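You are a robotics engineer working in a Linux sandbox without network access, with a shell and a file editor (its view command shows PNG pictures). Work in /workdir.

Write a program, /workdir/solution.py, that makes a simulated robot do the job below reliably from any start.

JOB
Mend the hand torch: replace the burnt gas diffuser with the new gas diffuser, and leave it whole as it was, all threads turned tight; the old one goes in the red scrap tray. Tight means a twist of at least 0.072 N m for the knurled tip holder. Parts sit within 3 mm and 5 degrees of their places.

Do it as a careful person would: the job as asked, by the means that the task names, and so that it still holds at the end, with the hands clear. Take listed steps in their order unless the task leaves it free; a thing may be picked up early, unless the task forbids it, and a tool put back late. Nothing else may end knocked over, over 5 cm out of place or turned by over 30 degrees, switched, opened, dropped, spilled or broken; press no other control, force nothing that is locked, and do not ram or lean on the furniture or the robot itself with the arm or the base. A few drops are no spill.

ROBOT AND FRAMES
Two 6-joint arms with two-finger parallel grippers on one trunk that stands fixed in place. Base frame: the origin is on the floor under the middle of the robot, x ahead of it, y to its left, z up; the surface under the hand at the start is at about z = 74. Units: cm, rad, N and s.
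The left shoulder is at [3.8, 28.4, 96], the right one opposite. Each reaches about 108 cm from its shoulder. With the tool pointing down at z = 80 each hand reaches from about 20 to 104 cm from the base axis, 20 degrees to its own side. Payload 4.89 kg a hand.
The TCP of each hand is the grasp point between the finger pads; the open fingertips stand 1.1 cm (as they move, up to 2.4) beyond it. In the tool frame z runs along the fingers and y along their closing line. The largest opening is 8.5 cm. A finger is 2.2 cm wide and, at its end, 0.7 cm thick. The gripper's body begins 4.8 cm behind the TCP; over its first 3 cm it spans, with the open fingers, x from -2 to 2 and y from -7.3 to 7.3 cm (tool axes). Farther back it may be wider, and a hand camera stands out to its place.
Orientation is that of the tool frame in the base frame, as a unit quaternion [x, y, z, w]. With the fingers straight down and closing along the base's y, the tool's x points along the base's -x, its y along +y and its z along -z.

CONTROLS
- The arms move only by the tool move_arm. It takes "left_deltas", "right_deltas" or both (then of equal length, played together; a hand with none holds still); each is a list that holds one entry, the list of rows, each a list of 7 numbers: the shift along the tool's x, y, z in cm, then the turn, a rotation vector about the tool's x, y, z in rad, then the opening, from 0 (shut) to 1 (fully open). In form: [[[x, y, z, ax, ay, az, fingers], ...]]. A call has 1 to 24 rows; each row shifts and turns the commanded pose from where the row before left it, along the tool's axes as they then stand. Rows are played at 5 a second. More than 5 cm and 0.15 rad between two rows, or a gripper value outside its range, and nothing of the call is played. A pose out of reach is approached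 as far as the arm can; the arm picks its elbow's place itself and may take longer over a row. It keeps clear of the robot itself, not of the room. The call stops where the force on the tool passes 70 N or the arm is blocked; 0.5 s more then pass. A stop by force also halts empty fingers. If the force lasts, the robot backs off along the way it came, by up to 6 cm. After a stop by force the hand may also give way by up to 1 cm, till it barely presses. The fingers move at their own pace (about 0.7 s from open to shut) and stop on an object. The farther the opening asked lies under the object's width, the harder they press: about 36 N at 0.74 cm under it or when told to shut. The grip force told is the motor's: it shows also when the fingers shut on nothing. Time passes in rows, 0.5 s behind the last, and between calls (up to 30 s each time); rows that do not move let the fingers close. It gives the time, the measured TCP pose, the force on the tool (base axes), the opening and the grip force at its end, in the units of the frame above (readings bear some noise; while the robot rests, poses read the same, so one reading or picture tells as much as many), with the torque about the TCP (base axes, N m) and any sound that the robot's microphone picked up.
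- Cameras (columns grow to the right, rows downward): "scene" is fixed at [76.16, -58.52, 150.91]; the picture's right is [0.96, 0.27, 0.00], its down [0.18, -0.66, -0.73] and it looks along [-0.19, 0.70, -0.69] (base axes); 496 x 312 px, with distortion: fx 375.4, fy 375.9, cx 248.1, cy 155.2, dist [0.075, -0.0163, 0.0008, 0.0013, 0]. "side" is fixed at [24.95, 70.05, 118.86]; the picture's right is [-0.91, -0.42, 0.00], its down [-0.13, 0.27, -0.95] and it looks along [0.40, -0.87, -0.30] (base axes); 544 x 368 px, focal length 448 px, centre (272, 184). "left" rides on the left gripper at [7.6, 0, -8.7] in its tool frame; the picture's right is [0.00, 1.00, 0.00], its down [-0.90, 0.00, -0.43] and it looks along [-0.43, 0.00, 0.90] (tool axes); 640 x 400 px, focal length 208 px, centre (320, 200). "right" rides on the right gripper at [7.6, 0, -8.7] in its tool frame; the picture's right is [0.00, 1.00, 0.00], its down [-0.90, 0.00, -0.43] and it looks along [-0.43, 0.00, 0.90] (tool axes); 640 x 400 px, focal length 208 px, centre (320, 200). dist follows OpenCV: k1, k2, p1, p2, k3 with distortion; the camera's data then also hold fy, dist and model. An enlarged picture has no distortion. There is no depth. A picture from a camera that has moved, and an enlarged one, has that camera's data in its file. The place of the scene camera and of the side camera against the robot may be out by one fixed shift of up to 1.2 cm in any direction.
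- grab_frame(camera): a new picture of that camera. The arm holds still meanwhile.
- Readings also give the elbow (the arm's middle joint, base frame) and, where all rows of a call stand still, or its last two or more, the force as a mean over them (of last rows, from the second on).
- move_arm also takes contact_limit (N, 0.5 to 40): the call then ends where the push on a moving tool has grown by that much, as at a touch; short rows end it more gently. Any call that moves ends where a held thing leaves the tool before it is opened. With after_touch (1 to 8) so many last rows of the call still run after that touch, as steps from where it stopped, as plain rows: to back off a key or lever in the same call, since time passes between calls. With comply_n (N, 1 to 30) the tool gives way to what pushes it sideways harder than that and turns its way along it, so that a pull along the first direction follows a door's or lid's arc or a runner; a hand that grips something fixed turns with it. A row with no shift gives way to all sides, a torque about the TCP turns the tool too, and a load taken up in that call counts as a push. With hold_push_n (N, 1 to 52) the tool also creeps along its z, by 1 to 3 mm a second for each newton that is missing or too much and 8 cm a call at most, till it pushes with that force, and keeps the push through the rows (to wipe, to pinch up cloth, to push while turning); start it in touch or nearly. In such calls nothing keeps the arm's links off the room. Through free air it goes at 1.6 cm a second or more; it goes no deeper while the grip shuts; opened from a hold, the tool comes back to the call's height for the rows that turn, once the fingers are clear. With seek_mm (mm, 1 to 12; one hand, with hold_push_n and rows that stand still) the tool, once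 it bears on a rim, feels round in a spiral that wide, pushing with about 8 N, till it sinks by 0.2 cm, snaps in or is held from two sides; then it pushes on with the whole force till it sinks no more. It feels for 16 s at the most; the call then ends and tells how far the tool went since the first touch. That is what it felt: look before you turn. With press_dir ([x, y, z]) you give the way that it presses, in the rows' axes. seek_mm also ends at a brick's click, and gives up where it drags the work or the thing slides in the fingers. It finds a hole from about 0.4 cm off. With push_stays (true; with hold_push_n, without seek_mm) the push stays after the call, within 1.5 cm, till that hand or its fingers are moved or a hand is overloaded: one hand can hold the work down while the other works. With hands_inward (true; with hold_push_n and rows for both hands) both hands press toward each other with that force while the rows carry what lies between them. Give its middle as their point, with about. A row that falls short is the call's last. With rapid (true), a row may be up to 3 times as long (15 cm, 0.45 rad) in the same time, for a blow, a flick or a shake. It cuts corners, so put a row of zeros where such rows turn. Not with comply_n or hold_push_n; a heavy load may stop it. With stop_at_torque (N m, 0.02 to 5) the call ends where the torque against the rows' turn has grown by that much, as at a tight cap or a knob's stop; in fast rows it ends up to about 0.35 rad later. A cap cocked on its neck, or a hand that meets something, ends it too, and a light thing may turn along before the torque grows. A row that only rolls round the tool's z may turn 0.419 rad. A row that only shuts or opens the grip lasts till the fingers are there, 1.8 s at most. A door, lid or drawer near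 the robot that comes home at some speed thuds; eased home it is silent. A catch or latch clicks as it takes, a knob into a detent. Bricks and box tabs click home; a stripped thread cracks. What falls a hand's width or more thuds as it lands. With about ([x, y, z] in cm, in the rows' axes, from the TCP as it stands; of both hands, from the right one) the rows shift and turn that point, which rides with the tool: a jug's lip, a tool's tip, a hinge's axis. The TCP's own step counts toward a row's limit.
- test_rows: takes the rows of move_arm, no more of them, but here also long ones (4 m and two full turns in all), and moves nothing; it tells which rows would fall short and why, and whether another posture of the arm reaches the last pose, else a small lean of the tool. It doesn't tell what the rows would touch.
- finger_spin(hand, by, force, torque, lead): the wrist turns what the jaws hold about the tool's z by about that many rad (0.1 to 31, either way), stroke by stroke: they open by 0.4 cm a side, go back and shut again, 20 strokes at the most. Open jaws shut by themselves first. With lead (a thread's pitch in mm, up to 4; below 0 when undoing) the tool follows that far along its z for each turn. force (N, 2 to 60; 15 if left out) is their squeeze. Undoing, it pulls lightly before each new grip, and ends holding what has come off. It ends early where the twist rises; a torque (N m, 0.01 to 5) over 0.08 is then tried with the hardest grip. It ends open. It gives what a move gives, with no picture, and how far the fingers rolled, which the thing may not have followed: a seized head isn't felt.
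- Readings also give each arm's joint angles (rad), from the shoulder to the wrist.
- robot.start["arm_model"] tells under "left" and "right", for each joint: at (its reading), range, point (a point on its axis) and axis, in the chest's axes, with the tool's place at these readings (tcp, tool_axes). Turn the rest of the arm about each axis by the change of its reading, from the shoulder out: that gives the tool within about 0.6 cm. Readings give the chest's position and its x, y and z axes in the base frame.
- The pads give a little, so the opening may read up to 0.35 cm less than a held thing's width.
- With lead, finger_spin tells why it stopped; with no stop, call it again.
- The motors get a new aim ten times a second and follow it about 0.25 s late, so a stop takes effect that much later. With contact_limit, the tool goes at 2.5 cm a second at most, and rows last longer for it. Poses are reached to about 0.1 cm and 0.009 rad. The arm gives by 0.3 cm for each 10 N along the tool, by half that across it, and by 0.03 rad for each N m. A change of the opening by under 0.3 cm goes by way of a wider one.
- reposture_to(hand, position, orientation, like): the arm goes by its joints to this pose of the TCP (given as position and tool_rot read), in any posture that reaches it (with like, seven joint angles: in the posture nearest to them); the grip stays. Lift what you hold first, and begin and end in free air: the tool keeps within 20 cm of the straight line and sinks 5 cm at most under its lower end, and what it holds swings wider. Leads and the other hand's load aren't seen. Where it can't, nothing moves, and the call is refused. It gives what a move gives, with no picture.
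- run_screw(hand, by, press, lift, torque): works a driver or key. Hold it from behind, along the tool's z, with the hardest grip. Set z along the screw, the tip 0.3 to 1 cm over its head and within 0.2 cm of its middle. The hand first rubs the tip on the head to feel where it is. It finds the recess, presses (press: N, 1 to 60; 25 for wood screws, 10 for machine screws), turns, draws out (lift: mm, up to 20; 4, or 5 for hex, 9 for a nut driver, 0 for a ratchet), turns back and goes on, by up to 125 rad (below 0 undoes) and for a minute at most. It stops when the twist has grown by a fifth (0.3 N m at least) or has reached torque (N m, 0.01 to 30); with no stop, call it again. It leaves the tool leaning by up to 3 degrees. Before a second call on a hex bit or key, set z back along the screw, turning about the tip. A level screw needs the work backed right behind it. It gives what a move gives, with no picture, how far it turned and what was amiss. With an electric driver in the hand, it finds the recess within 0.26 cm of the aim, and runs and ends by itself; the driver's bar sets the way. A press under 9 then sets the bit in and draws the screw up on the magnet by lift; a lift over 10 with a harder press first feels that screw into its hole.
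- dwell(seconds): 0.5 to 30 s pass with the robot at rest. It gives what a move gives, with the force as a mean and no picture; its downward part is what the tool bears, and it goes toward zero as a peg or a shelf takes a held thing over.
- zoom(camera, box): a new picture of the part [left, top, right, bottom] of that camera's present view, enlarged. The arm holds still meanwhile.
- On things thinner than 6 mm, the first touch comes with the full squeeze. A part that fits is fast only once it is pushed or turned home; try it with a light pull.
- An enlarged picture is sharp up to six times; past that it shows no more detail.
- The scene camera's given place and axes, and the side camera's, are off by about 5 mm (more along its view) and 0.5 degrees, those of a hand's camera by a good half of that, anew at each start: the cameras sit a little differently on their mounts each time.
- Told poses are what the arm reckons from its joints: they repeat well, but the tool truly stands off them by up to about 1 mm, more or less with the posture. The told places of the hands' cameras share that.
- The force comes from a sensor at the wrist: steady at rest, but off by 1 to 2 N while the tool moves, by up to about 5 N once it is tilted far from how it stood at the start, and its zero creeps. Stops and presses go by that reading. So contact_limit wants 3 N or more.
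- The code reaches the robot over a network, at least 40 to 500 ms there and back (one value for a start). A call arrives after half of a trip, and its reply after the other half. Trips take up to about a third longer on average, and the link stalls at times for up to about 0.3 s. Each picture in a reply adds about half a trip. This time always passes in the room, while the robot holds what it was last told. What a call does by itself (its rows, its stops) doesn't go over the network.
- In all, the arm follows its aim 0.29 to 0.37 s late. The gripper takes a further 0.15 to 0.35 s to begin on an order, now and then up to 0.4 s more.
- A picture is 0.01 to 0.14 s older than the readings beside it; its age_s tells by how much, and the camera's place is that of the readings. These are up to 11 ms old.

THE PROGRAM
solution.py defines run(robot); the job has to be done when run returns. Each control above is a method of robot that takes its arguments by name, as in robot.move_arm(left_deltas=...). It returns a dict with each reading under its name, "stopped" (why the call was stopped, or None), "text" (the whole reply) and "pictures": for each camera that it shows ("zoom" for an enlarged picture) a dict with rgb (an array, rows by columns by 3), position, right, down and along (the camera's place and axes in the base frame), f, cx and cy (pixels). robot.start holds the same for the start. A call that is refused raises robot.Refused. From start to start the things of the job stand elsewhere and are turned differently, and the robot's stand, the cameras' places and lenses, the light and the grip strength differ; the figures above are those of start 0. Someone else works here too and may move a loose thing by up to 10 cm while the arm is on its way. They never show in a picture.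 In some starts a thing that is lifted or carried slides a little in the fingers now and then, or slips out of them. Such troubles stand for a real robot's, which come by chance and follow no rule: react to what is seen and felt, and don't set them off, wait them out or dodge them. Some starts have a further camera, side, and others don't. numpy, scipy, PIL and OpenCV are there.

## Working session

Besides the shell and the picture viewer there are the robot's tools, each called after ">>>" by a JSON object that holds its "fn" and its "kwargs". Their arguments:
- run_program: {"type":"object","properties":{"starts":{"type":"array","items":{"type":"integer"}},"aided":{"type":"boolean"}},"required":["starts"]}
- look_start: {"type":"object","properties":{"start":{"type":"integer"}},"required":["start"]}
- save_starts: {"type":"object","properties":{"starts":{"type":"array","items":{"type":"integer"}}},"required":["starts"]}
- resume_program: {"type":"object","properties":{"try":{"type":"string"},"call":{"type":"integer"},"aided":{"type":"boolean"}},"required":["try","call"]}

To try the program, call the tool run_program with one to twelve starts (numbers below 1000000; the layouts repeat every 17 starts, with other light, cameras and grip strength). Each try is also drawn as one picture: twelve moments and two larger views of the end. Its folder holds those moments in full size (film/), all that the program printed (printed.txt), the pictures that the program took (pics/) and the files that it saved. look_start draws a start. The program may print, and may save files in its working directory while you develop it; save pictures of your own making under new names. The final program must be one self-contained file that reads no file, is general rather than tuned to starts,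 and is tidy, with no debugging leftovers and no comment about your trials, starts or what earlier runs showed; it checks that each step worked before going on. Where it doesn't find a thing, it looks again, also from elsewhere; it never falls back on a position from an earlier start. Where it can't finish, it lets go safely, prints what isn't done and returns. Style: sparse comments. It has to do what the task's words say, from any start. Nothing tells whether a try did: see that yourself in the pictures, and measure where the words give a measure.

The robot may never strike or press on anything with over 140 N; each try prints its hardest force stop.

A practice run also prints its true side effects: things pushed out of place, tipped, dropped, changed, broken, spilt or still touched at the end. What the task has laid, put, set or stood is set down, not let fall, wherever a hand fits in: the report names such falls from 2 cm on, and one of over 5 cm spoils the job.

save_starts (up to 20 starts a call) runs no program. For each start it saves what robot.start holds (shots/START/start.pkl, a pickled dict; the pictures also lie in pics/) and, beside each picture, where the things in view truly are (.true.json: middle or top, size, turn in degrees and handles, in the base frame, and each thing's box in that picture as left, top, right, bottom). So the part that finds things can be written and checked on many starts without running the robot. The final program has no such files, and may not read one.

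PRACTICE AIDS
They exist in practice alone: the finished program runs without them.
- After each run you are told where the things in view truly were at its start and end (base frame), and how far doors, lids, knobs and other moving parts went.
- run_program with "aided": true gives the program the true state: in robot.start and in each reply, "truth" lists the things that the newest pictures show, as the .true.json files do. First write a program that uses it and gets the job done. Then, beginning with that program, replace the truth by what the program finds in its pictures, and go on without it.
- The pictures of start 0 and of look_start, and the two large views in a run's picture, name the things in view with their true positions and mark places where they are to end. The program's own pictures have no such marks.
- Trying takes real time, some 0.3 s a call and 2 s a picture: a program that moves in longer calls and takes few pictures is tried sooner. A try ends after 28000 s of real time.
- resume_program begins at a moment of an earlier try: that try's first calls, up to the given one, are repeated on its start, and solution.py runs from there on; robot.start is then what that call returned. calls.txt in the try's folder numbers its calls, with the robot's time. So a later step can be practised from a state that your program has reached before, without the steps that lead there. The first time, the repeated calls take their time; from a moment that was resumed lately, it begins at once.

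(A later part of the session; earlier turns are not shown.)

View /workdir/runs/033_start112/film.png

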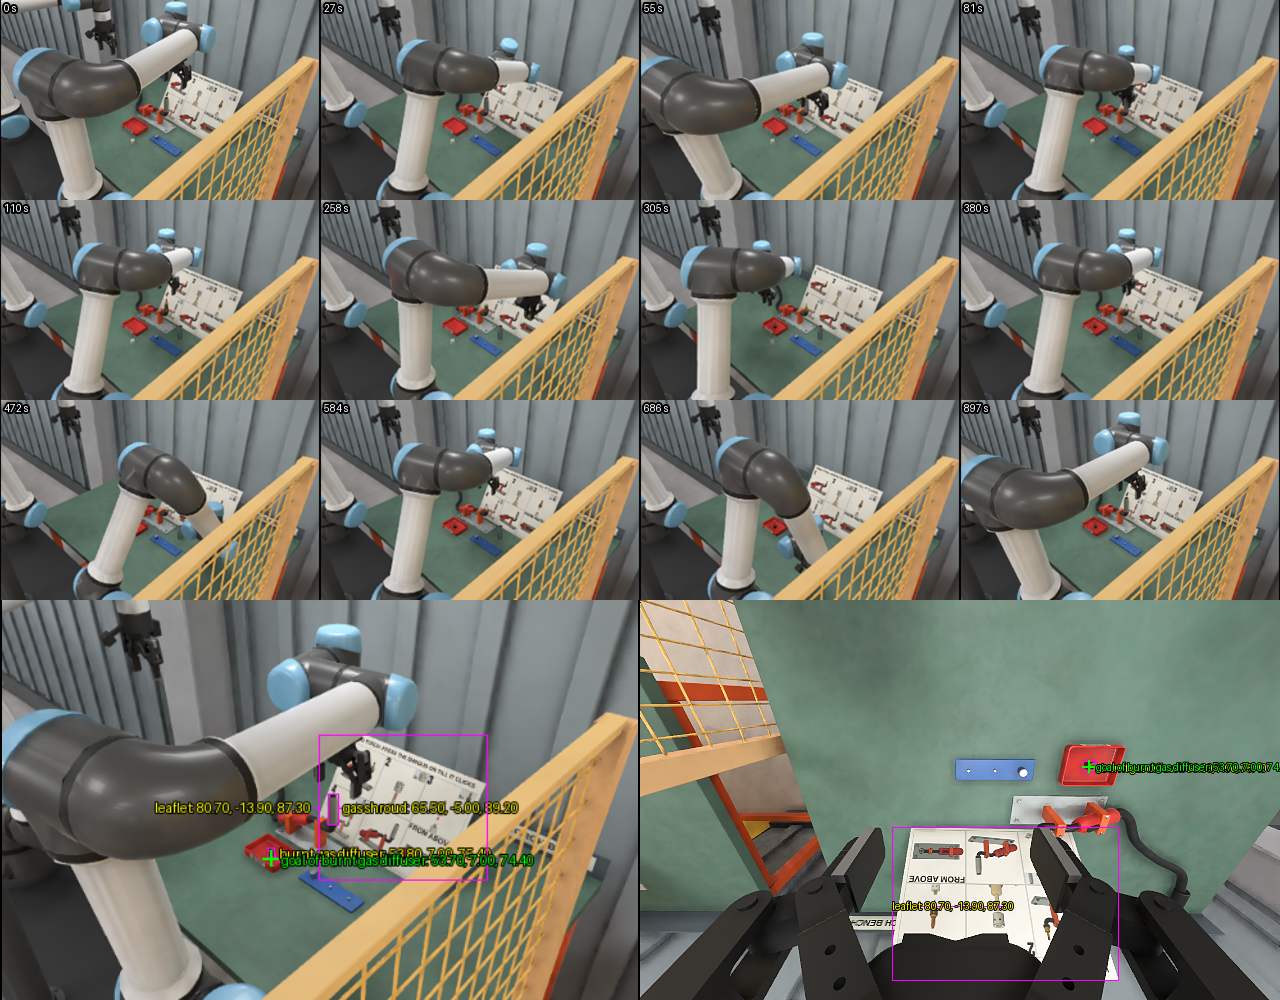

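```bash
cd /workdir; ls runs/033_start112 | head -5; awk '/STEP fit_holder/,/STEP fit_shroud/' runs/033_start112/log.txt | grep -v "identify\|look\|confirm\|triang" | cut -c1-210
```

```text
calls.txt
d031_id.jpg
d033_id.jpg
d035_tri.jpg
d051_held.jpg
[352 #133] STEP fit_holder
[360 #137] located tip holder [ 59.98 -34.    76.07] [0. 0. 1.]
[370 #142]  grip tip holder True 1.57 24.8 at [ 60.01 -33.99  76.72] 0.0 0.0 held [ 0.02 -0.    2.74]
[372 #143]      move_arm {} p [ 59.98 -33.98  82.51] F [0.9 0.2 0.6] M [-0.03  0.1  -0.01] o 0.8 stopped in row 6 (right hand): the held thing left the tool [] {}
[372 #143] Trouble: the tip holder slipped out of the fingers.
[394 #154]  grip tip holder False 0.83 0.0 at [65.36 -4.97 91.44] 0.01 0.0 held 
[407 #163] located tip holder [ 59.98 -33.93  76.08] [0. 0. 1.]
[418 #170]  grip tip holder True 1.57 23.7 at [ 59.92 -33.92  76.65] -0.0 0.01 held [-0.07 -0.    2.66]
[420 #171] Trouble: the tip holder slipped out of the fingers.
[445 #185]  grip tip holder False 0.77 1.3 at [65.53 -5.01 91.46] 0.01 -0.0 held 
[460 #194] located tip holder [ 60.03 -37.31  74.7 ] [ 0.01 -1.   -0.09]
[472 #200]  grip tip holder True 1.63 29.3 at [ 60.02 -36.21  76.68] -1.56 -0.0 held [0.99 0.01 1.79]
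[474 #202]  lower at [ 56.   -34.    74.02] 0.8
[482 #204]  held tip holder 0.76 prior 0.54 truth  seen [ 56.01 -33.91  78.34] shift [-0.03  0.07 -0.  ] axis [-1.   -0.    0.09] was [-1.   -0.    0.09]
[488 #206]      move_arm {'contact_limit': 5.0} p [ 55.1  -34.97  76.61] F [ 0.6 -0.2  1.1] M [0.03 0.02 0.03] o 1.63 stopped in row 8 (right hand): touch [] {}
[488 #206]  release ('tip holder', array([ 54.54, -35.54,  74.74]), array([ 0.7 ,  0.72, -0.  ])) F [ 0.6 -0.2  1.1]
[495 #212] located tip holder [ 55.96 -33.98  74.8 ] [ 0.69  0.73 -0.02]
[508 #218]  grip tip holder True 0.77 36.8 at [ 57.44 -32.46  76.5 ] 0.81 0.95 held [ 1.11 -0.    4.39]
[510 #220]  lower at [ 46.   -32.    74.02] -1.2
[517 #221]      move_arm {} p [ 47.52 -30.83  81.86] F [ 1.4 -1.4 -0.2] M [0.13 0.16 0.01] o 0.0 stopped in row 19 (right hand): the held thing left the tool [] {}
[517 #221] Trouble: the tip holder slipped out of the fingers.
[543 #235]  grip tip holder False 0.88 0.2 at [65.57 -4.96 91.55] 0.01 -0.0 held 
[558 #244] located tip holder [ 52.41 -31.99  74.82] [ 0.93 -0.37  0.03]
[570 #252]  grip tip holder True 0.77 36.4 at [ 54.18 -32.72  76.7 ] -0.38 0.79 held [ 1.43 -0.01  4.21]
[573 #253]      move_arm {} p [ 54.26 -32.73  82.68] F [1.3 0.6 0.1] M [-0.09  0.03  0.06] o 0.0 stopped in row 6 (right hand): the held thing left the tool [] {}
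[573 #253] Trouble: the tip holder slipped out of the fingers.
[595 #264]  grip tip holder False 0.88 0.9 at [65.41 -4.99 91.47] -0.0 0.0 held 
[608 #273] located tip holder [ 54.58 -32.58  74.62] [ 0.97 -0.15 -0.19]
[619 #280]  grip tip holder True 1.6 27.8 at [ 53.5  -32.39  76.66] -0.15 0.0 held [0.95 0.01 1.64]
[621 #282]  lower at [ 50.   -34.    74.02] 0.0
[625 #284]  held tip holder 0.74 prior 0.56 truth  seen [ 50.02 -33.96  78.42] shift [-0.01  0.06 -0.  ] axis [-0.98 -0.    0.19] was [-0.98 -0.    0.19]
[631 #286]      move_arm {'contact_limit': 5.0} p [ 48.56 -34.04  76.59] F [ 0.8 -0.7  1. ] M [0.09 0.08 0.05] o 1.6 stopped in row 7 (right hand): touch [] {}
[631 #286]  release ('tip holder', array([ 47.96, -34.03,  74.8 ]), array([ 1.  , -0.  ,  0.01])) F [ 0.8 -0.7  1. ]
[638 #292] located tip holder [ 50.06 -34.07  74.82] [ 1.  0. -0.]
[651 #299]  grip tip holder True 0.77 37.1 at [ 52.06 -33.97  76.51] 0.0 0.78 held [1.72 0.   4.08]
[653 #301]  lower at [ 42.   -30.    74.02] -1.2
[660 #303]  held tip holder 0.66 prior 0.55 truth  seen [ 41.96 -29.9   79.67] shift [ 0.07 -0.02 -0.  ] axis [-0.71 -0.   -0.7 ] was [-0.71 -0.   -0.7 ]
[665 #305]      move_arm {'contact_limit': 5.0} p [ 41.42 -28.54  78.18] F [ 1.1 -1.4  0.3] M [ 0.02  0.07 -0.03] o 0.77 stopped in row 7 (right hand): touch [] {}
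[665 #305]  release ('tip holder', array([ 42.01, -30.03,  74.03]), array([ 0.  , -0.01,  1.  ])) F [ 1.1 -1.4  0.3]
[674 #311] located tip holder [ 42.   -30.06  76.13] [0. 0. 1.]
[686 #319]  grip tip holder True 1.63 29.6 at [ 41.99 -30.03  76.68] 0.01 -0.0 held [0.   0.   2.64]
[694 #323]  held tip holder 0.79 prior 0.49 truth  seen [65.33 -4.87 94.5 ] shift [ 0.09  0.12 -0.  ] axis [-0. -0. -1.] was [-0. -0. -1.]
[702 #328]      move_arm {'contact_limit': 5.0} p [65.6  -4.94 92.39] F [ 1.1 -0.1  0.7] M [0.   0.15 0.02] o 1.63 stopped in row 5 (right hand): touch [] {}
[702 #329]  held tip holder 0.8 prior 0.49 truth  seen [65.55 -4.86 91.84] shift [-0.03  0.08  0.  ] axis [-0. -0. -1.] was [-0. -0. -1.]
[712 #330]      move_arm {'hold_push_n': 10, 'seek_mm': 4} p [65.41 -5.02 91.99] F [ 1.  -0.2  1.6] M [0.   0.27 0.01] o 1.63 stopped in row 2 (right hand): it sank and bears again, or is held from two sides []
[712 #330]  release ('tip holder', array([65.36, -5.02, 89.35]), array([-0.,  0.,  1.])) F [ 1.  -0.2  1.6]
[720 #336]  grip tip holder True 1.63 24.8 at [65.49 -4.99 91.99] 0.0 0.01 held [0.02 0.01 2.67]
[785 #337]      finger_spin {'hand': 'right', 'force': 20, 'by': 31, 'lead': 1.25, 'torque': 0.11} p [65.51 -5.   91.68] F [1.  0.3 0.2] M [-0.03  0.13  0.  ] o 2.48  [] {'fingers rolled': 17.977, 'strokes': 7}
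[830 #338]      finger_spin {'hand': 'right', 'force': 20, 'by': 31, 'lead': 1.25, 'torque': 0.11} p [65.46 -5.02 91.57] F [ 0.8  0.2 -0.4] M [-0.01  0.11 -0.01] o 2.53 the twist at the wrist rose to the torque
[830 #338]  release None F [ 0.8  0.2 -0.4]
[839 #345] STEP fit_shroud
```

>>> {"fn": "run_program", "kwargs": {"starts": [124,125,126,127,128,129,130,131,132,133,134,135]}}

```text
start 124: the program ran to its end; ended at 590 s after 191 calls; force stops 0; side effects: none; picture: runs/034_start124/film.png
truly, at the start (base frame, cm): new gas diffuser middle [67.6, -15.2, 75.0], turned -165.0 degrees; gas shroud middle [65.5, -5.0, 89.2], turned -90.0 degrees; red scrap tray top [53.7, 7.0, 74.4], turned -90.0 degrees; scrap tray middle [53.7, 7.0, 75.2], turned -90.0 degrees
truly, at the end (base frame, cm): new gas diffuser middle [65.5, -5.1, 87.8], turned -164.0 degrees; gas shroud middle [65.5, -5.0, 89.2], turned -90.0 degrees; burnt gas diffuser middle [53.3, 7.0, 75.4], turned -91.0 degrees; red scrap tray top [53.7, 7.0, 74.4], turned -90.0 degrees
[585] The torch is mended.

start 125: the program ran to its end; ended at 806 s after 279 calls; force stops 0; side effects: none; picture: runs/034_start125/film.png
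truly, at the start (base frame, cm): new gas diffuser middle [78.8, -1.4, 75.0], turned 164.0 degrees; gas shroud middle [70.5, -5.0, 89.2], turned -90.0 degrees; red scrap tray top [58.7, 7.0, 74.4], turned -90.0 degrees; scrap tray middle [58.7, 7.0, 75.2], turned -90.0 degrees
truly, at the end (base frame, cm): new gas diffuser middle [70.5, -5.1, 87.8], turned -112.0 degrees; gas shroud middle [70.5, -5.0, 89.2], turned -90.0 degrees; burnt gas diffuser middle [58.4, 6.9, 75.4], turned -90.0 degrees; red scrap tray top [58.6, 7.0, 74.4], turned -90.0 degrees
[90] Trouble: the gas shroud slipped out of the fingers.
[383] Trouble: the new gas diffuser slipped out of the fingers.
[801] The torch is mended.

start 126: the program ran to its end; ended at 646 s after 191 calls; force stops 0; side effects: none; picture: runs/034_start126/film.png
truly, at the start (base frame, cm): new gas diffuser middle [63.9, -13.6, 75.8], turned 28.0 degrees; gas shroud middle [75.5, 0.0, 89.2], turned -90.0 degrees; red scrap tray top [63.7, 12.0, 74.4], turned -90.0 degrees
truly, at the end (base frame, cm): new gas diffuser middle [75.5, 0.0, 87.8], turned 43.0 degrees; gas shroud middle [75.5, 0.0, 89.2], turned -90.0 degrees; burnt gas diffuser middle [63.4, 12.2, 75.4], turned -90.0 degrees; red scrap tray top [63.7, 12.0, 74.4], turned -90.0 degrees
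[641] The torch is mended.

start 127: the program ran to its end; ended at 577 s after 192 calls; force stops 0; side effects: none; picture: runs/034_start127/film.png
truly, at the start (base frame, cm): new gas diffuser middle [80.6, -13.4, 75.0], turned -159.0 degrees; gas shroud middle [70.5, 0.0, 89.2], turned -90.0 degrees; red scrap tray top [58.7, 12.0, 74.4], turned -90.0 degrees; scrap tray middle [58.7, 12.0, 75.2], turned -90.0 degrees
truly, at the end (base frame, cm): new gas diffuser middle [70.5, -0.1, 87.8], turned -159.0 degrees; gas shroud middle [70.5, 0.0, 89.2], turned -90.0 degrees; burnt gas diffuser middle [58.5, 12.1, 75.4], turned -90.0 degrees; red scrap tray top [58.7, 12.0, 74.4], turned -90.0 degrees
[573] The torch is mended.

start 128: the program ran to its end; ended at 619 s after 229 calls; force stops 0; side effects: none; picture: runs/034_start128/film.png
truly, at the start (base frame, cm): new gas diffuser middle [48.1, -23.1, 75.0], turned 2.0 degrees; gas shroud middle [60.5, 0.0, 89.2], turned -90.0 degrees; red scrap tray top [48.7, 12.0, 74.4], turned -90.0 degrees
truly, at the end (base frame, cm): new gas diffuser middle [60.5, 0.0, 87.8], turned 2.0 degrees; gas shroud middle [60.5, 0.0, 89.2], turned -89.0 degrees; burnt gas diffuser middle [48.6, 12.2, 75.4], turned -90.0 degrees; red scrap tray top [48.7, 12.0, 74.4], turned -90.0 degrees; leaflet middle [79.1, -16.7, 87.3], turned -94.0 degrees
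[244] Trouble: there is no free way for the hand.
[265] Trouble: there is no free way for the hand.
[270] Trouble: there is no free way for the hand.
[329] Trouble: the fingers missed the new gas diffuser.
[400] Trouble: there is no free way for the hand.
[404] Trouble: there is no free way for the hand.
[407] Trouble: there is no free way for the hand.
[409] Trouble: there is no free way for the hand.
[410] Trouble: there is no free way for the hand.
[412] Trouble: there is no free way for the hand.
[413] Trouble: there is no free way for the hand.
[615] The torch is mended.

start 129: the program ran to its end; ended at 569 s after 207 calls; force stops 0; side effects: none; picture: runs/034_start129/film.png
truly, at the start (base frame, cm): new gas diffuser middle [45.0, -0.8, 75.0], turned -167.0 degrees; gas shroud middle [65.5, -5.0, 89.2], turned -90.0 degrees; red scrap tray top [53.7, 7.0, 74.4], turned -90.0 degrees; leaflet middle [80.7, -13.9, 87.3], turned -91.0 degrees
truly, at the end (base frame, cm): new gas diffuser middle [65.6, -5.1, 87.8], turned -165.0 degrees; gas shroud middle [65.5, -5.0, 89.2], turned -108.0 degrees; burnt gas diffuser middle [53.5, 6.9, 75.4], turned -90.0 degrees; red scrap tray top [53.7, 7.0, 74.4], turned -90.0 degrees; leaflet middle [80.7, -13.9, 87.3], turned -91.0 degrees
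[565] The torch is mended.

start 130: the program ran to its end; ended at 602 s after 197 calls; force stops 0; side effects: none; picture: runs/034_start130/film.png
truly, at the start (base frame, cm): new gas diffuser middle [60.0, -15.9, 75.0], turned 90.0 degrees; gas shroud middle [75.5, 0.0, 89.2], turned -90.0 degrees; red scrap tray top [63.7, 12.0, 74.4], turned -90.0 degrees
truly, at the end (base frame, cm): new gas diffuser middle [75.6, 0.0, 87.8], turned 89.0 degrees; gas shroud middle [75.5, 0.0, 89.2], turned -90.0 degrees; burnt gas diffuser middle [63.5, 12.1, 75.4], turned -90.0 degrees; red scrap tray top [63.7, 12.0, 74.4], turned -90.0 degrees
[597] The torch is mended.

start 131: the program ran to its end; ended at 837 s after 295 calls; force stops 0; side effects: none; picture: runs/034_start131/film.png
truly, at the start (base frame, cm): new gas diffuser middle [76.9, -7.2, 75.0], turned 116.0 degrees; gas shroud middle [75.5, 0.0, 89.2], turned -90.0 degrees; red scrap tray top [63.7, 12.0, 74.4], turned -90.0 degrees
truly, at the end (base frame, cm): new gas diffuser middle [75.5, -0.1, 87.8], turned -23.0 degrees; gas shroud middle [75.5, 0.0, 89.2], turned -90.0 degrees; burnt gas diffuser middle [63.6, 12.0, 75.4], turned -90.0 degrees; red scrap tray top [63.7, 12.0, 74.4], turned -90.0 degrees
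[268] Trouble: the tip holder slipped out of the fingers.
[410] Trouble: the new gas diffuser is no longer where it was.
[448] Trouble: the new gas diffuser slipped out of the fingers.
[832] The torch is mended.

start 132: the program ran to its end; ended at 592 s after 197 calls; force stops 0; side effects: none; picture: runs/034_start132/film.png
truly, at the start (base frame, cm): new gas diffuser middle [54.0, -11.5, 75.8], turned 93.0 degrees; gas shroud middle [65.5, -5.0, 89.2], turned -90.0 degrees; red scrap tray top [53.7, 7.0, 74.4], turned -90.0 degrees
truly, at the end (base frame, cm): new gas diffuser middle [65.4, -5.0, 87.8], turned 138.0 degrees; gas shroud middle [65.5, -5.0, 89.2], turned -90.0 degrees; burnt gas diffuser middle [53.6, 6.9, 75.4], turned -90.0 degrees; red scrap tray top [53.7, 7.0, 74.4], turned -90.0 degrees
[587] The torch is mended.

start 133: the program ran to its end; ended at 583 s after 201 calls; force stops 0; side effects: none; picture: runs/034_start133/film.png
truly, at the start (base frame, cm): new gas diffuser middle [69.7, -6.4, 75.0], turned 33.0 degrees; gas shroud middle [60.5, -5.0, 89.2], turned -90.0 degrees; red scrap tray top [48.7, 7.0, 74.4], turned -90.0 degrees
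truly, at the end (base frame, cm): new gas diffuser middle [60.5, -5.0, 87.8], turned 3.0 degrees; gas shroud middle [60.5, -5.0, 89.2], turned -90.0 degrees; burnt gas diffuser middle [48.7, 7.1, 75.4], turned -76.0 degrees; red scrap tray top [48.7, 7.0, 74.4], turned -90.0 degrees
[579] The torch is mended.

start 134: the program ran to its end; ended at 617 s after 224 calls; force stops 0; side effects: none; picture: runs/034_start134/film.png
truly, at the start (base frame, cm): new gas diffuser middle [48.3, -38.0, 75.0], turned 174.0 degrees; gas shroud middle [65.5, -10.0, 89.2], turned -90.0 degrees; red scrap tray top [53.7, 2.0, 74.4], turned -90.0 degrees; scrap tray middle [53.7, 2.0, 75.2], turned -90.0 degrees
truly, at the end (base frame, cm): new gas diffuser middle [65.4, -10.0, 87.8], turned 173.0 degrees; gas shroud middle [65.5, -10.0, 89.2], turned -106.0 degrees; burnt gas diffuser middle [53.3, 1.9, 75.4], turned -89.0 degrees; red scrap tray top [53.7, 2.0, 74.4], turned -90.0 degrees; scrap tray middle [53.7, 2.0, 75.2], turned -90.0 degrees
[533] Trouble: the gas shroud slipped out of the fingers.
[614] The torch is mended.

start 135: the program ran to its end; ended at 596 s after 208 calls; force stops 0; side effects: none; picture: runs/034_start135/film.png
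truly, at the start (base frame, cm): new gas diffuser middle [39.4, -14.0, 75.0], turned -146.0 degrees; gas shroud middle [60.5, 0.0, 89.2], turned -90.0 degrees; red scrap tray top [48.7, 12.0, 74.4], turned -90.0 degrees; scrap tray middle [48.7, 12.0, 75.2], turned -90.0 degrees
truly, at the end (base frame, cm): new gas diffuser middle [60.5, -0.1, 87.8], turned -146.0 degrees; gas shroud middle [60.5, 0.0, 89.2], turned -90.0 degrees; burnt gas diffuser middle [48.6, 11.9, 75.4], turned -90.0 degrees; red scrap tray top [48.7, 12.0, 74.4], turned -90.0 degrees
[592] The torch is mended.
```

>>> {"fn": "run_program", "kwargs": {"starts": [5136,5137,5138,5139,5140,5141,5142,5143,5144,5145,5146,5147]}}

```text
start 5136: the program ran to its end; ended at 871 s after 345 calls; force stops 0; side effects: none; picture: runs/035_start5136/film.png
truly, at the start (base frame, cm): new gas diffuser middle [65.0, -10.9, 75.0], turned -100.0 degrees; gas shroud middle [70.5, -5.0, 89.2], turned -90.0 degrees; red scrap tray top [58.7, 7.0, 74.4], turned -90.0 degrees; scrap tray middle [58.7, 7.0, 75.2], turned -90.0 degrees
truly, at the end (base frame, cm): new gas diffuser middle [70.4, -5.1, 87.8], turned 23.0 degrees; gas shroud middle [70.5, -5.0, 89.2], turned 121.0 degrees; burnt gas diffuser middle [58.4, 6.9, 75.4], turned -90.0 degrees; red scrap tray top [58.7, 7.0, 74.4], turned -90.0 degrees
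[337] Trouble: the new gas diffuser slipped out of the fingers.
[466] Trouble: the new gas diffuser slipped out of the fingers.
[734] Trouble: the gas shroud slipped out of the fingers.
[866] The torch is mended.

start 5137: the program ran to its end; ended at 636 s after 207 calls; force stops 0; side effects: none; picture: runs/035_start5137/film.png
truly, at the start (base frame, cm): new gas diffuser middle [71.6, -10.8, 74.9], turned -179.0 degrees; gas shroud middle [70.5, -5.0, 89.2], turned -90.0 degrees; red scrap tray top [58.7, 7.0, 74.4], turned -90.0 degrees
truly, at the end (base frame, cm): new gas diffuser middle [70.5, -5.1, 87.8], turned 66.0 degrees; gas shroud middle [70.5, -5.0, 89.2], turned -90.0 degrees; burnt gas diffuser middle [58.5, 7.0, 75.4], turned -89.0 degrees; red scrap tray top [58.7, 7.0, 74.4], turned -90.0 degrees
[631] The torch is mended.

start 5138: the program ran to its end; ended at 839 s after 307 calls; force stops 0; side effects: none; picture: runs/035_start5138/film.png
truly, at the start (base frame, cm): new gas diffuser middle [57.5, -6.1, 75.0], turned -170.0 degrees; gas shroud middle [60.5, 0.0, 89.2], turned -90.0 degrees; red scrap tray top [41.5, -12.7, 74.4], turned 91.0 degrees
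truly, at the end (base frame, cm): new gas diffuser middle [60.5, -0.1, 87.8], turned -96.0 degrees; gas shroud middle [60.5, 0.0, 89.2], turned -91.0 degrees; burnt gas diffuser middle [41.3, -12.6, 75.4], turned -61.0 degrees; red scrap tray top [41.5, -12.7, 74.4], turned 91.0 degrees; scrap tray middle [41.5, -12.7, 75.2], turned 91.0 degrees
[90] Trouble: the gas shroud slipped out of the fingers.
[441] Trouble: the tip holder slipped out of the fingers.
[567] Trouble: the tip holder slipped out of the fingers.
[835] The torch is mended.

start 5139: the program ran to its end; ended at 691 s after 253 calls; force stops 0; side effects: none; picture: runs/035_start5139/film.png
truly, at the start (base frame, cm): new gas diffuser middle [67.6, -15.2, 75.0], turned -165.0 degrees; gas shroud middle [65.5, -5.0, 89.2], turned -90.0 degrees; red scrap tray top [53.7, 7.0, 74.4], turned -90.0 degrees; scrap tray middle [53.7, 7.0, 75.2], turned -90.0 degrees
truly, at the end (base frame, cm): new gas diffuser middle [65.5, -5.0, 87.8], turned -156.0 degrees; gas shroud middle [65.5, -5.0, 89.2], turned -34.0 degrees; burnt gas diffuser middle [53.7, 7.0, 75.4], turned -90.0 degrees; red scrap tray top [53.7, 7.0, 74.4], turned -90.0 degrees
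[87] Trouble: the gas shroud slipped out of the fingers.
[314] Trouble: the tip holder slipped out of the fingers.
[687] The torch is mended.

start 5140: the program ran to its end; ended at 677 s after 263 calls; force stops 0; side effects: none; picture: runs/035_start5140/film.png
truly, at the start (base frame, cm): new gas diffuser middle [78.8, -1.4, 75.0], turned 164.0 degrees; gas shroud middle [70.5, -5.0, 89.2], turned -90.0 degrees; red scrap tray top [58.7, 7.0, 74.4], turned -90.0 degrees
truly, at the end (base frame, cm): new gas diffuser middle [70.5, -5.1, 87.8], turned 91.0 degrees; gas shroud middle [70.5, -5.0, 89.2], turned -95.0 degrees; burnt gas diffuser middle [58.6, 7.2, 75.4], turned -90.0 degrees; red scrap tray top [58.7, 7.0, 74.4], turned -90.0 degrees
[318] Trouble: the new gas diffuser slipped out of the fingers.
[674] The torch is mended.

start 5141: the program ran to its end; ended at 590 s after 189 calls; force stops 0; side effects: none; picture: runs/035_start5141/film.png
truly, at the start (base frame, cm): new gas diffuser middle [63.9, -13.6, 75.8], turned 28.0 degrees; gas shroud middle [75.5, 0.0, 89.2], turned -90.0 degrees; red scrap tray top [63.7, 12.0, 74.4], turned -90.0 degrees; scrap tray middle [63.7, 12.0, 75.2], turned -90.0 degrees
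truly, at the end (base frame, cm): new gas diffuser middle [75.5, 0.0, 87.8], turned 42.0 degrees; gas shroud middle [75.5, 0.0, 89.2], turned -89.0 degrees; burnt gas diffuser middle [63.6, 12.0, 75.4], turned -90.0 degrees; red scrap tray top [63.7, 12.0, 74.4], turned -90.0 degrees
[584] The torch is mended.

start 5142: the program ran to its end; ended at 589 s after 205 calls; force stops 0; side effects: none; picture: runs/035_start5142/film.png
truly, at the start (base frame, cm): new gas diffuser middle [80.6, -13.4, 75.0], turned -159.0 degrees; gas shroud middle [70.5, 0.0, 89.2], turned -90.0 degrees; red scrap tray top [58.7, 12.0, 74.4], turned -90.0 degrees; scrap tray middle [58.7, 12.0, 75.2], turned -90.0 degrees
truly, at the end (base frame, cm): new gas diffuser middle [70.5, -0.1, 87.8], turned -173.0 degrees; gas shroud middle [70.5, 0.0, 89.2], turned -85.0 degrees; burnt gas diffuser middle [58.4, 12.0, 75.4], turned -105.0 degrees; red scrap tray top [58.7, 12.0, 74.4], turned -90.0 degrees
[584] The torch is mended.

start 5143: the program ran to its end; ended at 557 s after 192 calls; force stops 0; side effects: none; picture: runs/035_start5143/film.png
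truly, at the start (base frame, cm): new gas diffuser middle [48.1, -23.1, 75.0], turned 2.0 degrees; gas shroud middle [60.5, 0.0, 89.2], turned -90.0 degrees; red scrap tray top [48.7, 12.0, 74.4], turned -90.0 degrees; leaflet middle [79.1, -16.7, 87.3], turned -94.0 degrees
truly, at the end (base frame, cm): new gas diffuser middle [60.6, 0.0, 87.8], turned 2.0 degrees; gas shroud middle [60.5, 0.0, 89.2], turned -90.0 degrees; burnt gas diffuser middle [48.4, 12.0, 75.4], turned -90.0 degrees; red scrap tray top [48.7, 12.0, 74.4], turned -90.0 degrees; leaflet middle [79.1, -16.7, 87.3], turned -94.0 degrees
[553] The torch is mended.

start 5144: the program ran to its end; ended at 602 s after 197 calls; force stops 0; side effects: none; picture: runs/035_start5144/film.png
truly, at the start (base frame, cm): new gas diffuser middle [45.0, -0.8, 75.0], turned -166.0 degrees; gas shroud middle [65.5, -5.0, 89.2], turned -90.0 degrees; red scrap tray top [53.7, 7.0, 74.4], turned -90.0 degrees; scrap tray middle [53.7, 7.0, 75.2], turned -90.0 degrees
truly, at the end (base frame, cm): new gas diffuser middle [65.5, -5.0, 87.8], turned -166.0 degrees; gas shroud middle [65.5, -5.0, 89.2], turned -110.0 degrees; burnt gas diffuser middle [53.5, 7.0, 75.4], turned -90.0 degrees; red scrap tray top [53.7, 7.0, 74.4], turned -90.0 degrees; leaflet middle [80.7, -13.8, 87.3], turned -91.0 degrees
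[598] The torch is mended.

start 5145: the program ran to its end; ended at 593 s after 193 calls; force stops 0; side effects: none; picture: runs/035_start5145/film.png
truly, at the start (base frame, cm): new gas diffuser middle [60.0, -15.9, 75.0], turned 90.0 degrees; gas shroud middle [75.5, 0.0, 89.2], turned -90.0 degrees; red scrap tray top [63.7, 12.0, 74.4], turned -90.0 degrees; scrap tray middle [63.7, 12.0, 75.2], turned -90.0 degrees
truly, at the end (base frame, cm): new gas diffuser middle [75.5, 0.0, 87.8], turned 90.0 degrees; gas shroud middle [75.5, 0.0, 89.2], turned -90.0 degrees; burnt gas diffuser middle [63.5, 12.0, 75.4], turned -90.0 degrees; red scrap tray top [63.7, 12.0, 74.4], turned -90.0 degrees
[588] The torch is mended.

start 5146: the program ran to its end; ended at 568 s after 193 calls; force stops 0; side effects: none; picture: runs/035_start5146/film.png
truly, at the start (base frame, cm): new gas diffuser middle [76.9, -7.2, 75.0], turned 116.0 degrees; gas shroud middle [75.5, 0.0, 89.2], turned -90.0 degrees; red scrap tray top [63.7, 12.0, 74.4], turned -90.0 degrees
truly, at the end (base frame, cm): new gas diffuser middle [75.5, -0.1, 87.8], turned 69.0 degrees; gas shroud middle [75.5, 0.0, 89.2], turned -90.0 degrees; burnt gas diffuser middle [63.6, 11.8, 75.4], turned -90.0 degrees; red scrap tray top [63.7, 12.0, 74.4], turned -90.0 degrees
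[563] The torch is mended.

start 5147: the program ran to its end; ended at 594 s after 196 calls; force stops 0; side effects: none; picture: runs/035_start5147/film.png
truly, at the start (base frame, cm): new gas diffuser middle [54.0, -11.5, 75.8], turned 93.0 degrees; gas shroud middle [65.5, -5.0, 89.2], turned -90.0 degrees; red scrap tray top [53.7, 7.0, 74.4], turned -90.0 degrees; leaflet middle [85.1, -17.7, 87.3], turned -97.0 degrees
truly, at the end (base frame, cm): new gas diffuser middle [65.5, -5.1, 87.8], turned 94.0 degrees; gas shroud middle [65.5, -5.0, 89.2], turned -90.0 degrees; burnt gas diffuser middle [53.6, 7.0, 75.4], turned -90.0 degrees; red scrap tray top [53.7, 7.0, 74.4], turned -90.0 degrees
[590] The torch is mended.
```

```bash
cd /workdir/dev; ls; cp -r src src_v18; wc -l src/*.py; cat /workdir/runs/034_start128/log.txt | cut -c1-220 | head -300
```

```text
build.sh
c1.py
debug.py
ds.py
e1.py
e10.py
e11.py
e2.py
e3.py
e4.py
e5.py
e6.py
e7.py
e8.py
e9.py
ed.py
ex_base.py
held.pkl
lib.py
mk_held.py
mk_pairs.py
mk_resume.py
mont.py
p1_vision.py
p1b.py
p1c.py
p2_hand_model.py
pairs.pkl
resume.py
src
src_v15
src_v16
src_v17
src_v17a
stress.py
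t_cal.py
t_col.py
t_dbg.py
t_dbg2.py
t_dims.py
t_fence.py
t_geo.py
t_hand.py
t_held.py
t_held2.py
t_holes.py
t_id.py
t_pairs.py
t_plan.py
t_plan2.py
t_plan3.py
t_plan4.py
t_pv.py
t_rest.py
t_route.py
t_run.py
t_spots.py
t_survey.py
t_truth.py
t_var.py
tri.py
v15_debug.py
v16_debug.py
vis.py
  151 src/a_parts.py
  141 src/b_view.py
   79 src/c_find.py
  174 src/d_spot.py
  227 src/e_world.py
  179 src/f_plan.py
  137 src/g_hand.py
  235 src/h_bench.py
  340 src/i_job.py
 1663 total
[0 #0] STEP prepare
[2 #1]   place cradle [60.5   0.15 74.  ] 90 0.73
[2 #1]   place tray [49.   12.15 74.  ] 269 0.93
[2 #1]   place peg plate [50.4  -8.75 74.  ] 90 0.99
[2 #1]   place leaflet [ 70.15 -15.65  74.  ] -3 0.96
[36 #24] mount 8 [60.57  0.09 93.2 ] [ 0.18 -0.29 -0.19] [-2.58 -5.85  3.1 ] 0.011
[36 #24]   place cradle [60.45  0.   74.  ] 90 0.71
[36 #24]   place tray [48.9  12.15 74.  ] 89 0.93
[36 #24]   place peg plate [50.15 -8.75 74.  ] 90 1.0
[36 #24]   place leaflet [ 70.  -15.8  74. ] 356 0.81
[36 #24] STEP <lambda>
[48 #26]   look {'cradle': (60.6, 0.1, 90), 'tray': (48.9, 12.2, 89), 'peg plate': (50.2, -8.8, 90), 'leaflet': (70.0, -15.8, 356)}
[48 #27]   identify new gas diffuser [ 48.25 -23.    74.  ] 0.86 [ 48.24 -22.85  74.98] [-0. -0.  1.]
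[53 #29]   identify new gas diffuser [ 48.24 -22.85  74.  ] 0.95 [ 48.18 -22.98  74.99] [-0. -0.  1.]
[55 #31]  triangulate new gas diffuser 0.91 [ 48.17 -22.98  75.02] [-0.   -0.01  1.  ] truth 
[55 #31] located new gas diffuser [ 48.17 -22.98  75.02] [0. 0. 1.]
[55 #31] STEP <lambda>
[74 #42]  grip gas shroud True 2.75 26.9 at [60.67  0.05 90.36] -0.0 -0.0 held [0.11 0.01 5.15]
[76 #43]      move_arm {'contact_limit': 30} p [60.63  0.08 91.57] F [ 1.   0.4 -0.9] M [-0.07  0.13 -0.01] o 2.75  ['heard: pop'] {}
[78 #45]   look {'cradle': (60.6, 0.1, 90), 'tray': (48.9, 12.2, 89), 'peg plate': (50.2, -8.8, 90), 'leaflet': (70.0, -15.8, 356)}
[78 #45]  lower at [ 62. -12.  74.] 0.0
[85 #47]  held gas shroud 0.73 prior 0.54 truth  seen [ 61.97 -12.    82.71] shift [0.04 0.03 0.  ] axis [-0. -0. -1.] was [-0. -0. -1.]
[92 #49]      move_arm {'contact_limit': 5.0} p [ 62.09 -11.97  79.16] F [0.6 0.4 0.9] M [-0.02  0.07  0.  ] o 2.75 stopped in row 8 (right hand): touch [] {}
[92 #49]  release ('gas shroud', array([ 61.94, -11.95,  74.  ]), array([ 0., -0.,  1.])) F [0.6 0.4 0.9]
[95 #51] STEP <lambda>
[113 #62]  grip tip holder True 1.63 23.8 at [60.61  0.04 91.39] -0.0 -0.0 held [0.05 0.   2.59]
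[179 #63]      finger_spin {'hand': 'right', 'force': 20, 'by': -31, 'lead': -1.25} p [60.45  0.03 91.83] F [0.  0.5 0.4] M [-0.06  0.01 -0.01] o 2.56  [] {'fingers rolled': -15.708, 'strokes': 6}
[239 #64]      finger_spin {'hand': 'right', 'force': 20, 'by': -31, 'lead': -1.25} p [60.39  0.01 92.52] F [0.4 0.7 0.4] M [-0.1   0.07 -0.01] o 1.57 it has come off its thread and is still held [] {'fingers rolled': -1
[240 #65]  grip tip holder True 1.57 34.1 at [60.39  0.01 92.51] 3.12 -0.0 held [0.05 0.02 2.57]
[244 #68]   look {'cradle': (60.6, 0.1, 90), 'tray': (48.9, 12.2, 89), 'peg plate': (50.2, -8.8, 90), 'leaflet': (70.0, -15.8, 356)}
[244 #68]  lower at [74. 16. 74.] 0.4
[244 #68] Trouble: there is no free way for the hand.
[250 #70]   look {'cradle': (60.6, 0.1, 90), 'tray': (48.9, 12.2, 89), 'peg plate': (50.2, -8.8, 90), 'leaflet': (70.0, -15.8, 356)}
[250 #70]  lower at [74. 16. 74.] 0.4
[258 #72]  held tip holder 0.76 prior 0.75 truth  seen [74.07 16.08 79.7 ] shift [-0.02  0.    0.  ] axis [-0.   -0.01 -1.  ] was [-0.   -0.01 -1.  ]
[263 #74]      move_arm {'contact_limit': 5.0} p [74.07 16.   76.71] F [-0.3  0.2  1.9] M [-0.04  0.01  0.01] o 1.57 stopped in row 7 (right hand): touch [] {}
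[263 #74]  release ('tip holder', array([74.04, 16.  , 74.13]), array([ 0.  , -0.01,  1.  ])) F [-0.3  0.2  1.9]
[265 #76] STEP scrap
[265 #76] Trouble: there is no free way for the hand.
[270 #78] Trouble: there is no free way for the hand.
[291 #89]  grip burnt gas diffuser True 1.95 25.0 at [60.54  0.1  89.5 ] 0.0 -0.0 held [-0.02 -0.    2.7 ]
[297 #93]  lower at [48.6  12.25 74.4 ] 0.0
[300 #95]  held burnt gas diffuser 0.76 prior 0.63 truth  seen [48.53 12.19 78.09] shift [0.04 0.02 0.  ] axis [-0.  0. -1.] was [-0.  0. -1.]
[304 #97]      move_arm {'contact_limit': 5.0} p [48.64 12.29 77.08] F [0.5 0.5 1.5] M [-0.05  0.04  0.  ] o 1.95 stopped in row 8 (right hand): touch [] {}
[304 #97]  release ('burnt gas diffuser', array([48.62, 12.3 , 74.38]), array([ 0., -0.,  1.])) F [0.5 0.5 1.5]
[311 #103]   identify burnt gas diffuser [48.63 12.3  74.4 ] 0.9 [48.61 12.36 75.38] [-0.01 -0.01  1.  ]
[314 #105]  triangulate burnt gas diffuser 0.86 [48.61 12.36 75.4 ] [-0.01 -0.01  1.  ] truth 
[314 #105] located burnt gas diffuser [48.61 12.36 75.4 ] [0. 0. 1.]
[314 #105] STEP fit_diffuser
[317 #107]   identify new gas diffuser [ 48.17 -22.98  74.  ] 0.92 [ 48.14 -22.96  75.01] [-0.01 -0.    1.  ]
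[320 #109]  triangulate new gas diffuser 0.89 [ 48.17 -22.96  74.94] [-0.   -0.01  1.  ] truth 
[320 #109] located new gas diffuser [ 48.17 -22.96  74.94] [0. 0. 1.]
[329 #114]  grip new gas diffuser False 1.04 0.0 at [ 48.22 -22.95  76.59] 0.0 0.0 held 
[329 #114] Trouble: the fingers missed the new gas diffuser.
[335 #118]   identify new gas diffuser [ 48.17 -22.96  74.  ] 0.0 [ 50.06 -25.22  74.99] [ 0.55 -0.83 -0.01]
[337 #120]   look {'cradle': (60.6, 0.1, 90), 'tray': (48.6, 12.1, 90), 'peg plate': (50.2, -8.8, 90), 'leaflet': (70.0, -15.8, 356)}
[337 #121]   identify new gas diffuser [ 50.5  -27.75  74.  ] 0.87 [ 50.44 -27.68  75.02] [-0. -0.  1.]
[342 #123]   identify new gas diffuser [ 50.44 -27.68  74.  ] 0.92 [ 50.39 -27.71  75.02] [-0.01  0.    1.  ]
[345 #125]  triangulate new gas diffuser 0.93 [ 50.41 -27.74  74.93] [-0. -0.  1.] truth 
[345 #125] located new gas diffuser [ 50.41 -27.74  74.93] [0. 0. 1.]
[353 #130]  grip new gas diffuser True 1.95 27.6 at [ 50.41 -27.75  76.59] 0.0 0.0 held [-0.   -0.01  2.66]
[361 #134]  held new gas diffuser 0.79 prior 0.75 truth  seen [60.57  0.11 92.46] shift [-0.03  0.01 -0.  ] axis [ 0.    0.01 -1.  ] was [ 0.    0.01 -1.  ]
[371 #139]      move_arm {'contact_limit': 5.0} p [60.6   0.08 89.39] F [0.3 0.6 1.4] M [-0.1   0.1  -0.01] o 1.95 stopped in row 16 (right hand): touch [] {}
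[371 #139]  release ('new gas diffuser', array([60.64,  0.07, 86.73]), array([-0.  ,  0.01,  1.  ])) F [0.3 0.6 1.4]
[379 #146]   confirm new gas diffuser [60.59  0.13 86.79] [np.float64(0.82), np.float64(0.83)]
[379 #146]   confirm new gas diffuser [60.59  0.13 86.81] [np.float64(0.84), np.float64(0.81)]
[379 #146]   confirm new gas diffuser [60.59  0.13 87.36] [np.float64(0.54), np.float64(0.5)]
[379 #146] STEP fit_holder
[382 #148]   identify tip holder [74.05 15.99 74.  ] 0.76 [74.15 16.03 76.1 ] [-0.01 -0.    1.  ]
[386 #150]  triangulate tip holder 0.74 [74.04 16.04 76.33] [-0.01 -0.01  1.  ] truth 
[386 #150] located tip holder [74.04 16.04 76.33] [0. 0. 1.]
[398 #158]  grip tip holder True 1.63 23.4 at [74.11 16.04 76.9 ] -0.0 0.0 held [ 0.06 -0.    2.66]
[400 #159] Trouble: there is no free way for the hand.
[404 #160] Trouble: there is no free way for the hand.
[407 #161] Trouble: there is no free way for the hand.
[409 #162] Trouble: there is no free way for the hand.
[410 #163] Trouble: there is no free way for the hand.
[412 #164] Trouble: there is no free way for the hand.
[413 #165] Trouble: there is no free way for the hand.
[419 #169]  held tip holder 0.83 prior 0.53 truth  seen [60.72  0.16 94.17] shift [-0.11  0.04  0.3 ] axis [ 0. -0. -1.] was [ 0.  0. -1.]
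[428 #174]      move_arm {'contact_limit': 5.0} p [60.54  0.03 92.21] F [0.3 0.7 1.2] M [-0.06  0.02 -0.01] o 1.63 stopped in row 5 (right hand): touch [] {}
[428 #174]  release ('tip holder', array([60.58,  0.05, 89.25]), array([-0.  , -0.01,  1.  ])) F [0.3 0.7 1.2]
[440 #185]  grip tip holder True 1.63 28.6 at [60.63  0.05 91.93] -0.0 0.0 held [0.06 0.   2.63]
[503 #186]      finger_spin {'hand': 'right', 'force': 20, 'by': 31, 'lead': 1.25, 'torque': 0.11} p [60.45  0.03 91.66] F [0.5 0.2 0.8] M [-0.02  0.08  0.01] o 2.48  [] {'fingers rolled': 17.802, 'strokes': 7}
[549 #187]      finger_spin {'hand': 'right', 'force': 20, 'by': 31, 'lead': 1.25, 'torque': 0.11} p [60.44  0.   91.55] F [0.6 0.5 0.8] M [-0.06  0.11  0.  ] o 2.4 the twist at the wrist rose to the torque asked for [] 
[549 #187]  release None F [0.6 0.5 0.8]
[558 #194]   confirm tip holder [60.58  0.08 88.78] [np.float64(0.75), np.float64(0.76)]
[558 #194]   confirm tip holder [60.58  0.07 88.79] [np.float64(0.76), np.float64(0.72)]
[558 #194]   confirm tip holder [60.58  0.07 89.28] [np.float64(0.39), np.float64(0.45)]
[558 #194] STEP fit_shroud
[561 #196]   identify gas shroud [ 61.94 -11.97  74.  ] 0.88 [ 62.   -11.91  78.  ] [-0. -0.  1.]
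[566 #198]  triangulate gas shroud 0.79 [ 62.02 -11.91  78.  ] [-0. -0.  1.] truth 
[566 #198] located gas shroud [ 62.02 -11.91  78.  ] [0. 0. 1.]
[577 #204]  grip gas shroud True 2.75 33.6 at [ 62.06 -11.91  79.11] -0.01 0.0 held [ 0.04 -0.01  5.11]
[583 #208]  held gas shroud 0.74 prior 0.63 truth  seen [ 60.51   0.09 101.25] shift [0.08 0.   0.  ] axis [ 0.  0. -1.] was [ 0.  0. -1.]
[600 #215]      move_arm {'hold_push_n': 20} p [60.61  0.01 90.29] F [-5.6 -4.8 19.5] M [-0.21  0.18 -0.01] o 2.75  ['heard: snap'] {}
[600 #215]  release ('gas shroud', array([60.51,  0.01, 85.18]), array([-0., -0.,  1.])) F [-5.6 -4.8 19.5]
[608 #222]   confirm gas shroud [60.57  0.07 85.19] [np.float64(0.78), np.float64(0.78)]
[608 #222]   confirm gas shroud [60.57  0.08 85.45] [np.float64(0.54), np.float64(0.52)]
[608 #222]   confirm gas shroud [60.57  0.08 85.69] [np.float64(0.46), np.float64(0.46)]
[608 #222] STEP scrap
[612 #226]   identify burnt gas diffuser [48.61 12.36 74.4 ] 0.9 [48.63 12.38 75.39] [-0.01 -0.    1.  ]
[615 #228]  triangulate burnt gas diffuser 0.89 [48.64 12.38 75.37] [-0. -0.  1.] truth 
[615 #228] located burnt gas diffuser [48.64 12.38 75.37] [0. 0. 1.]
[615 #228] The torch is mended.
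[615 #228] STEP <lambda>
[619 #229] cpu 56
```

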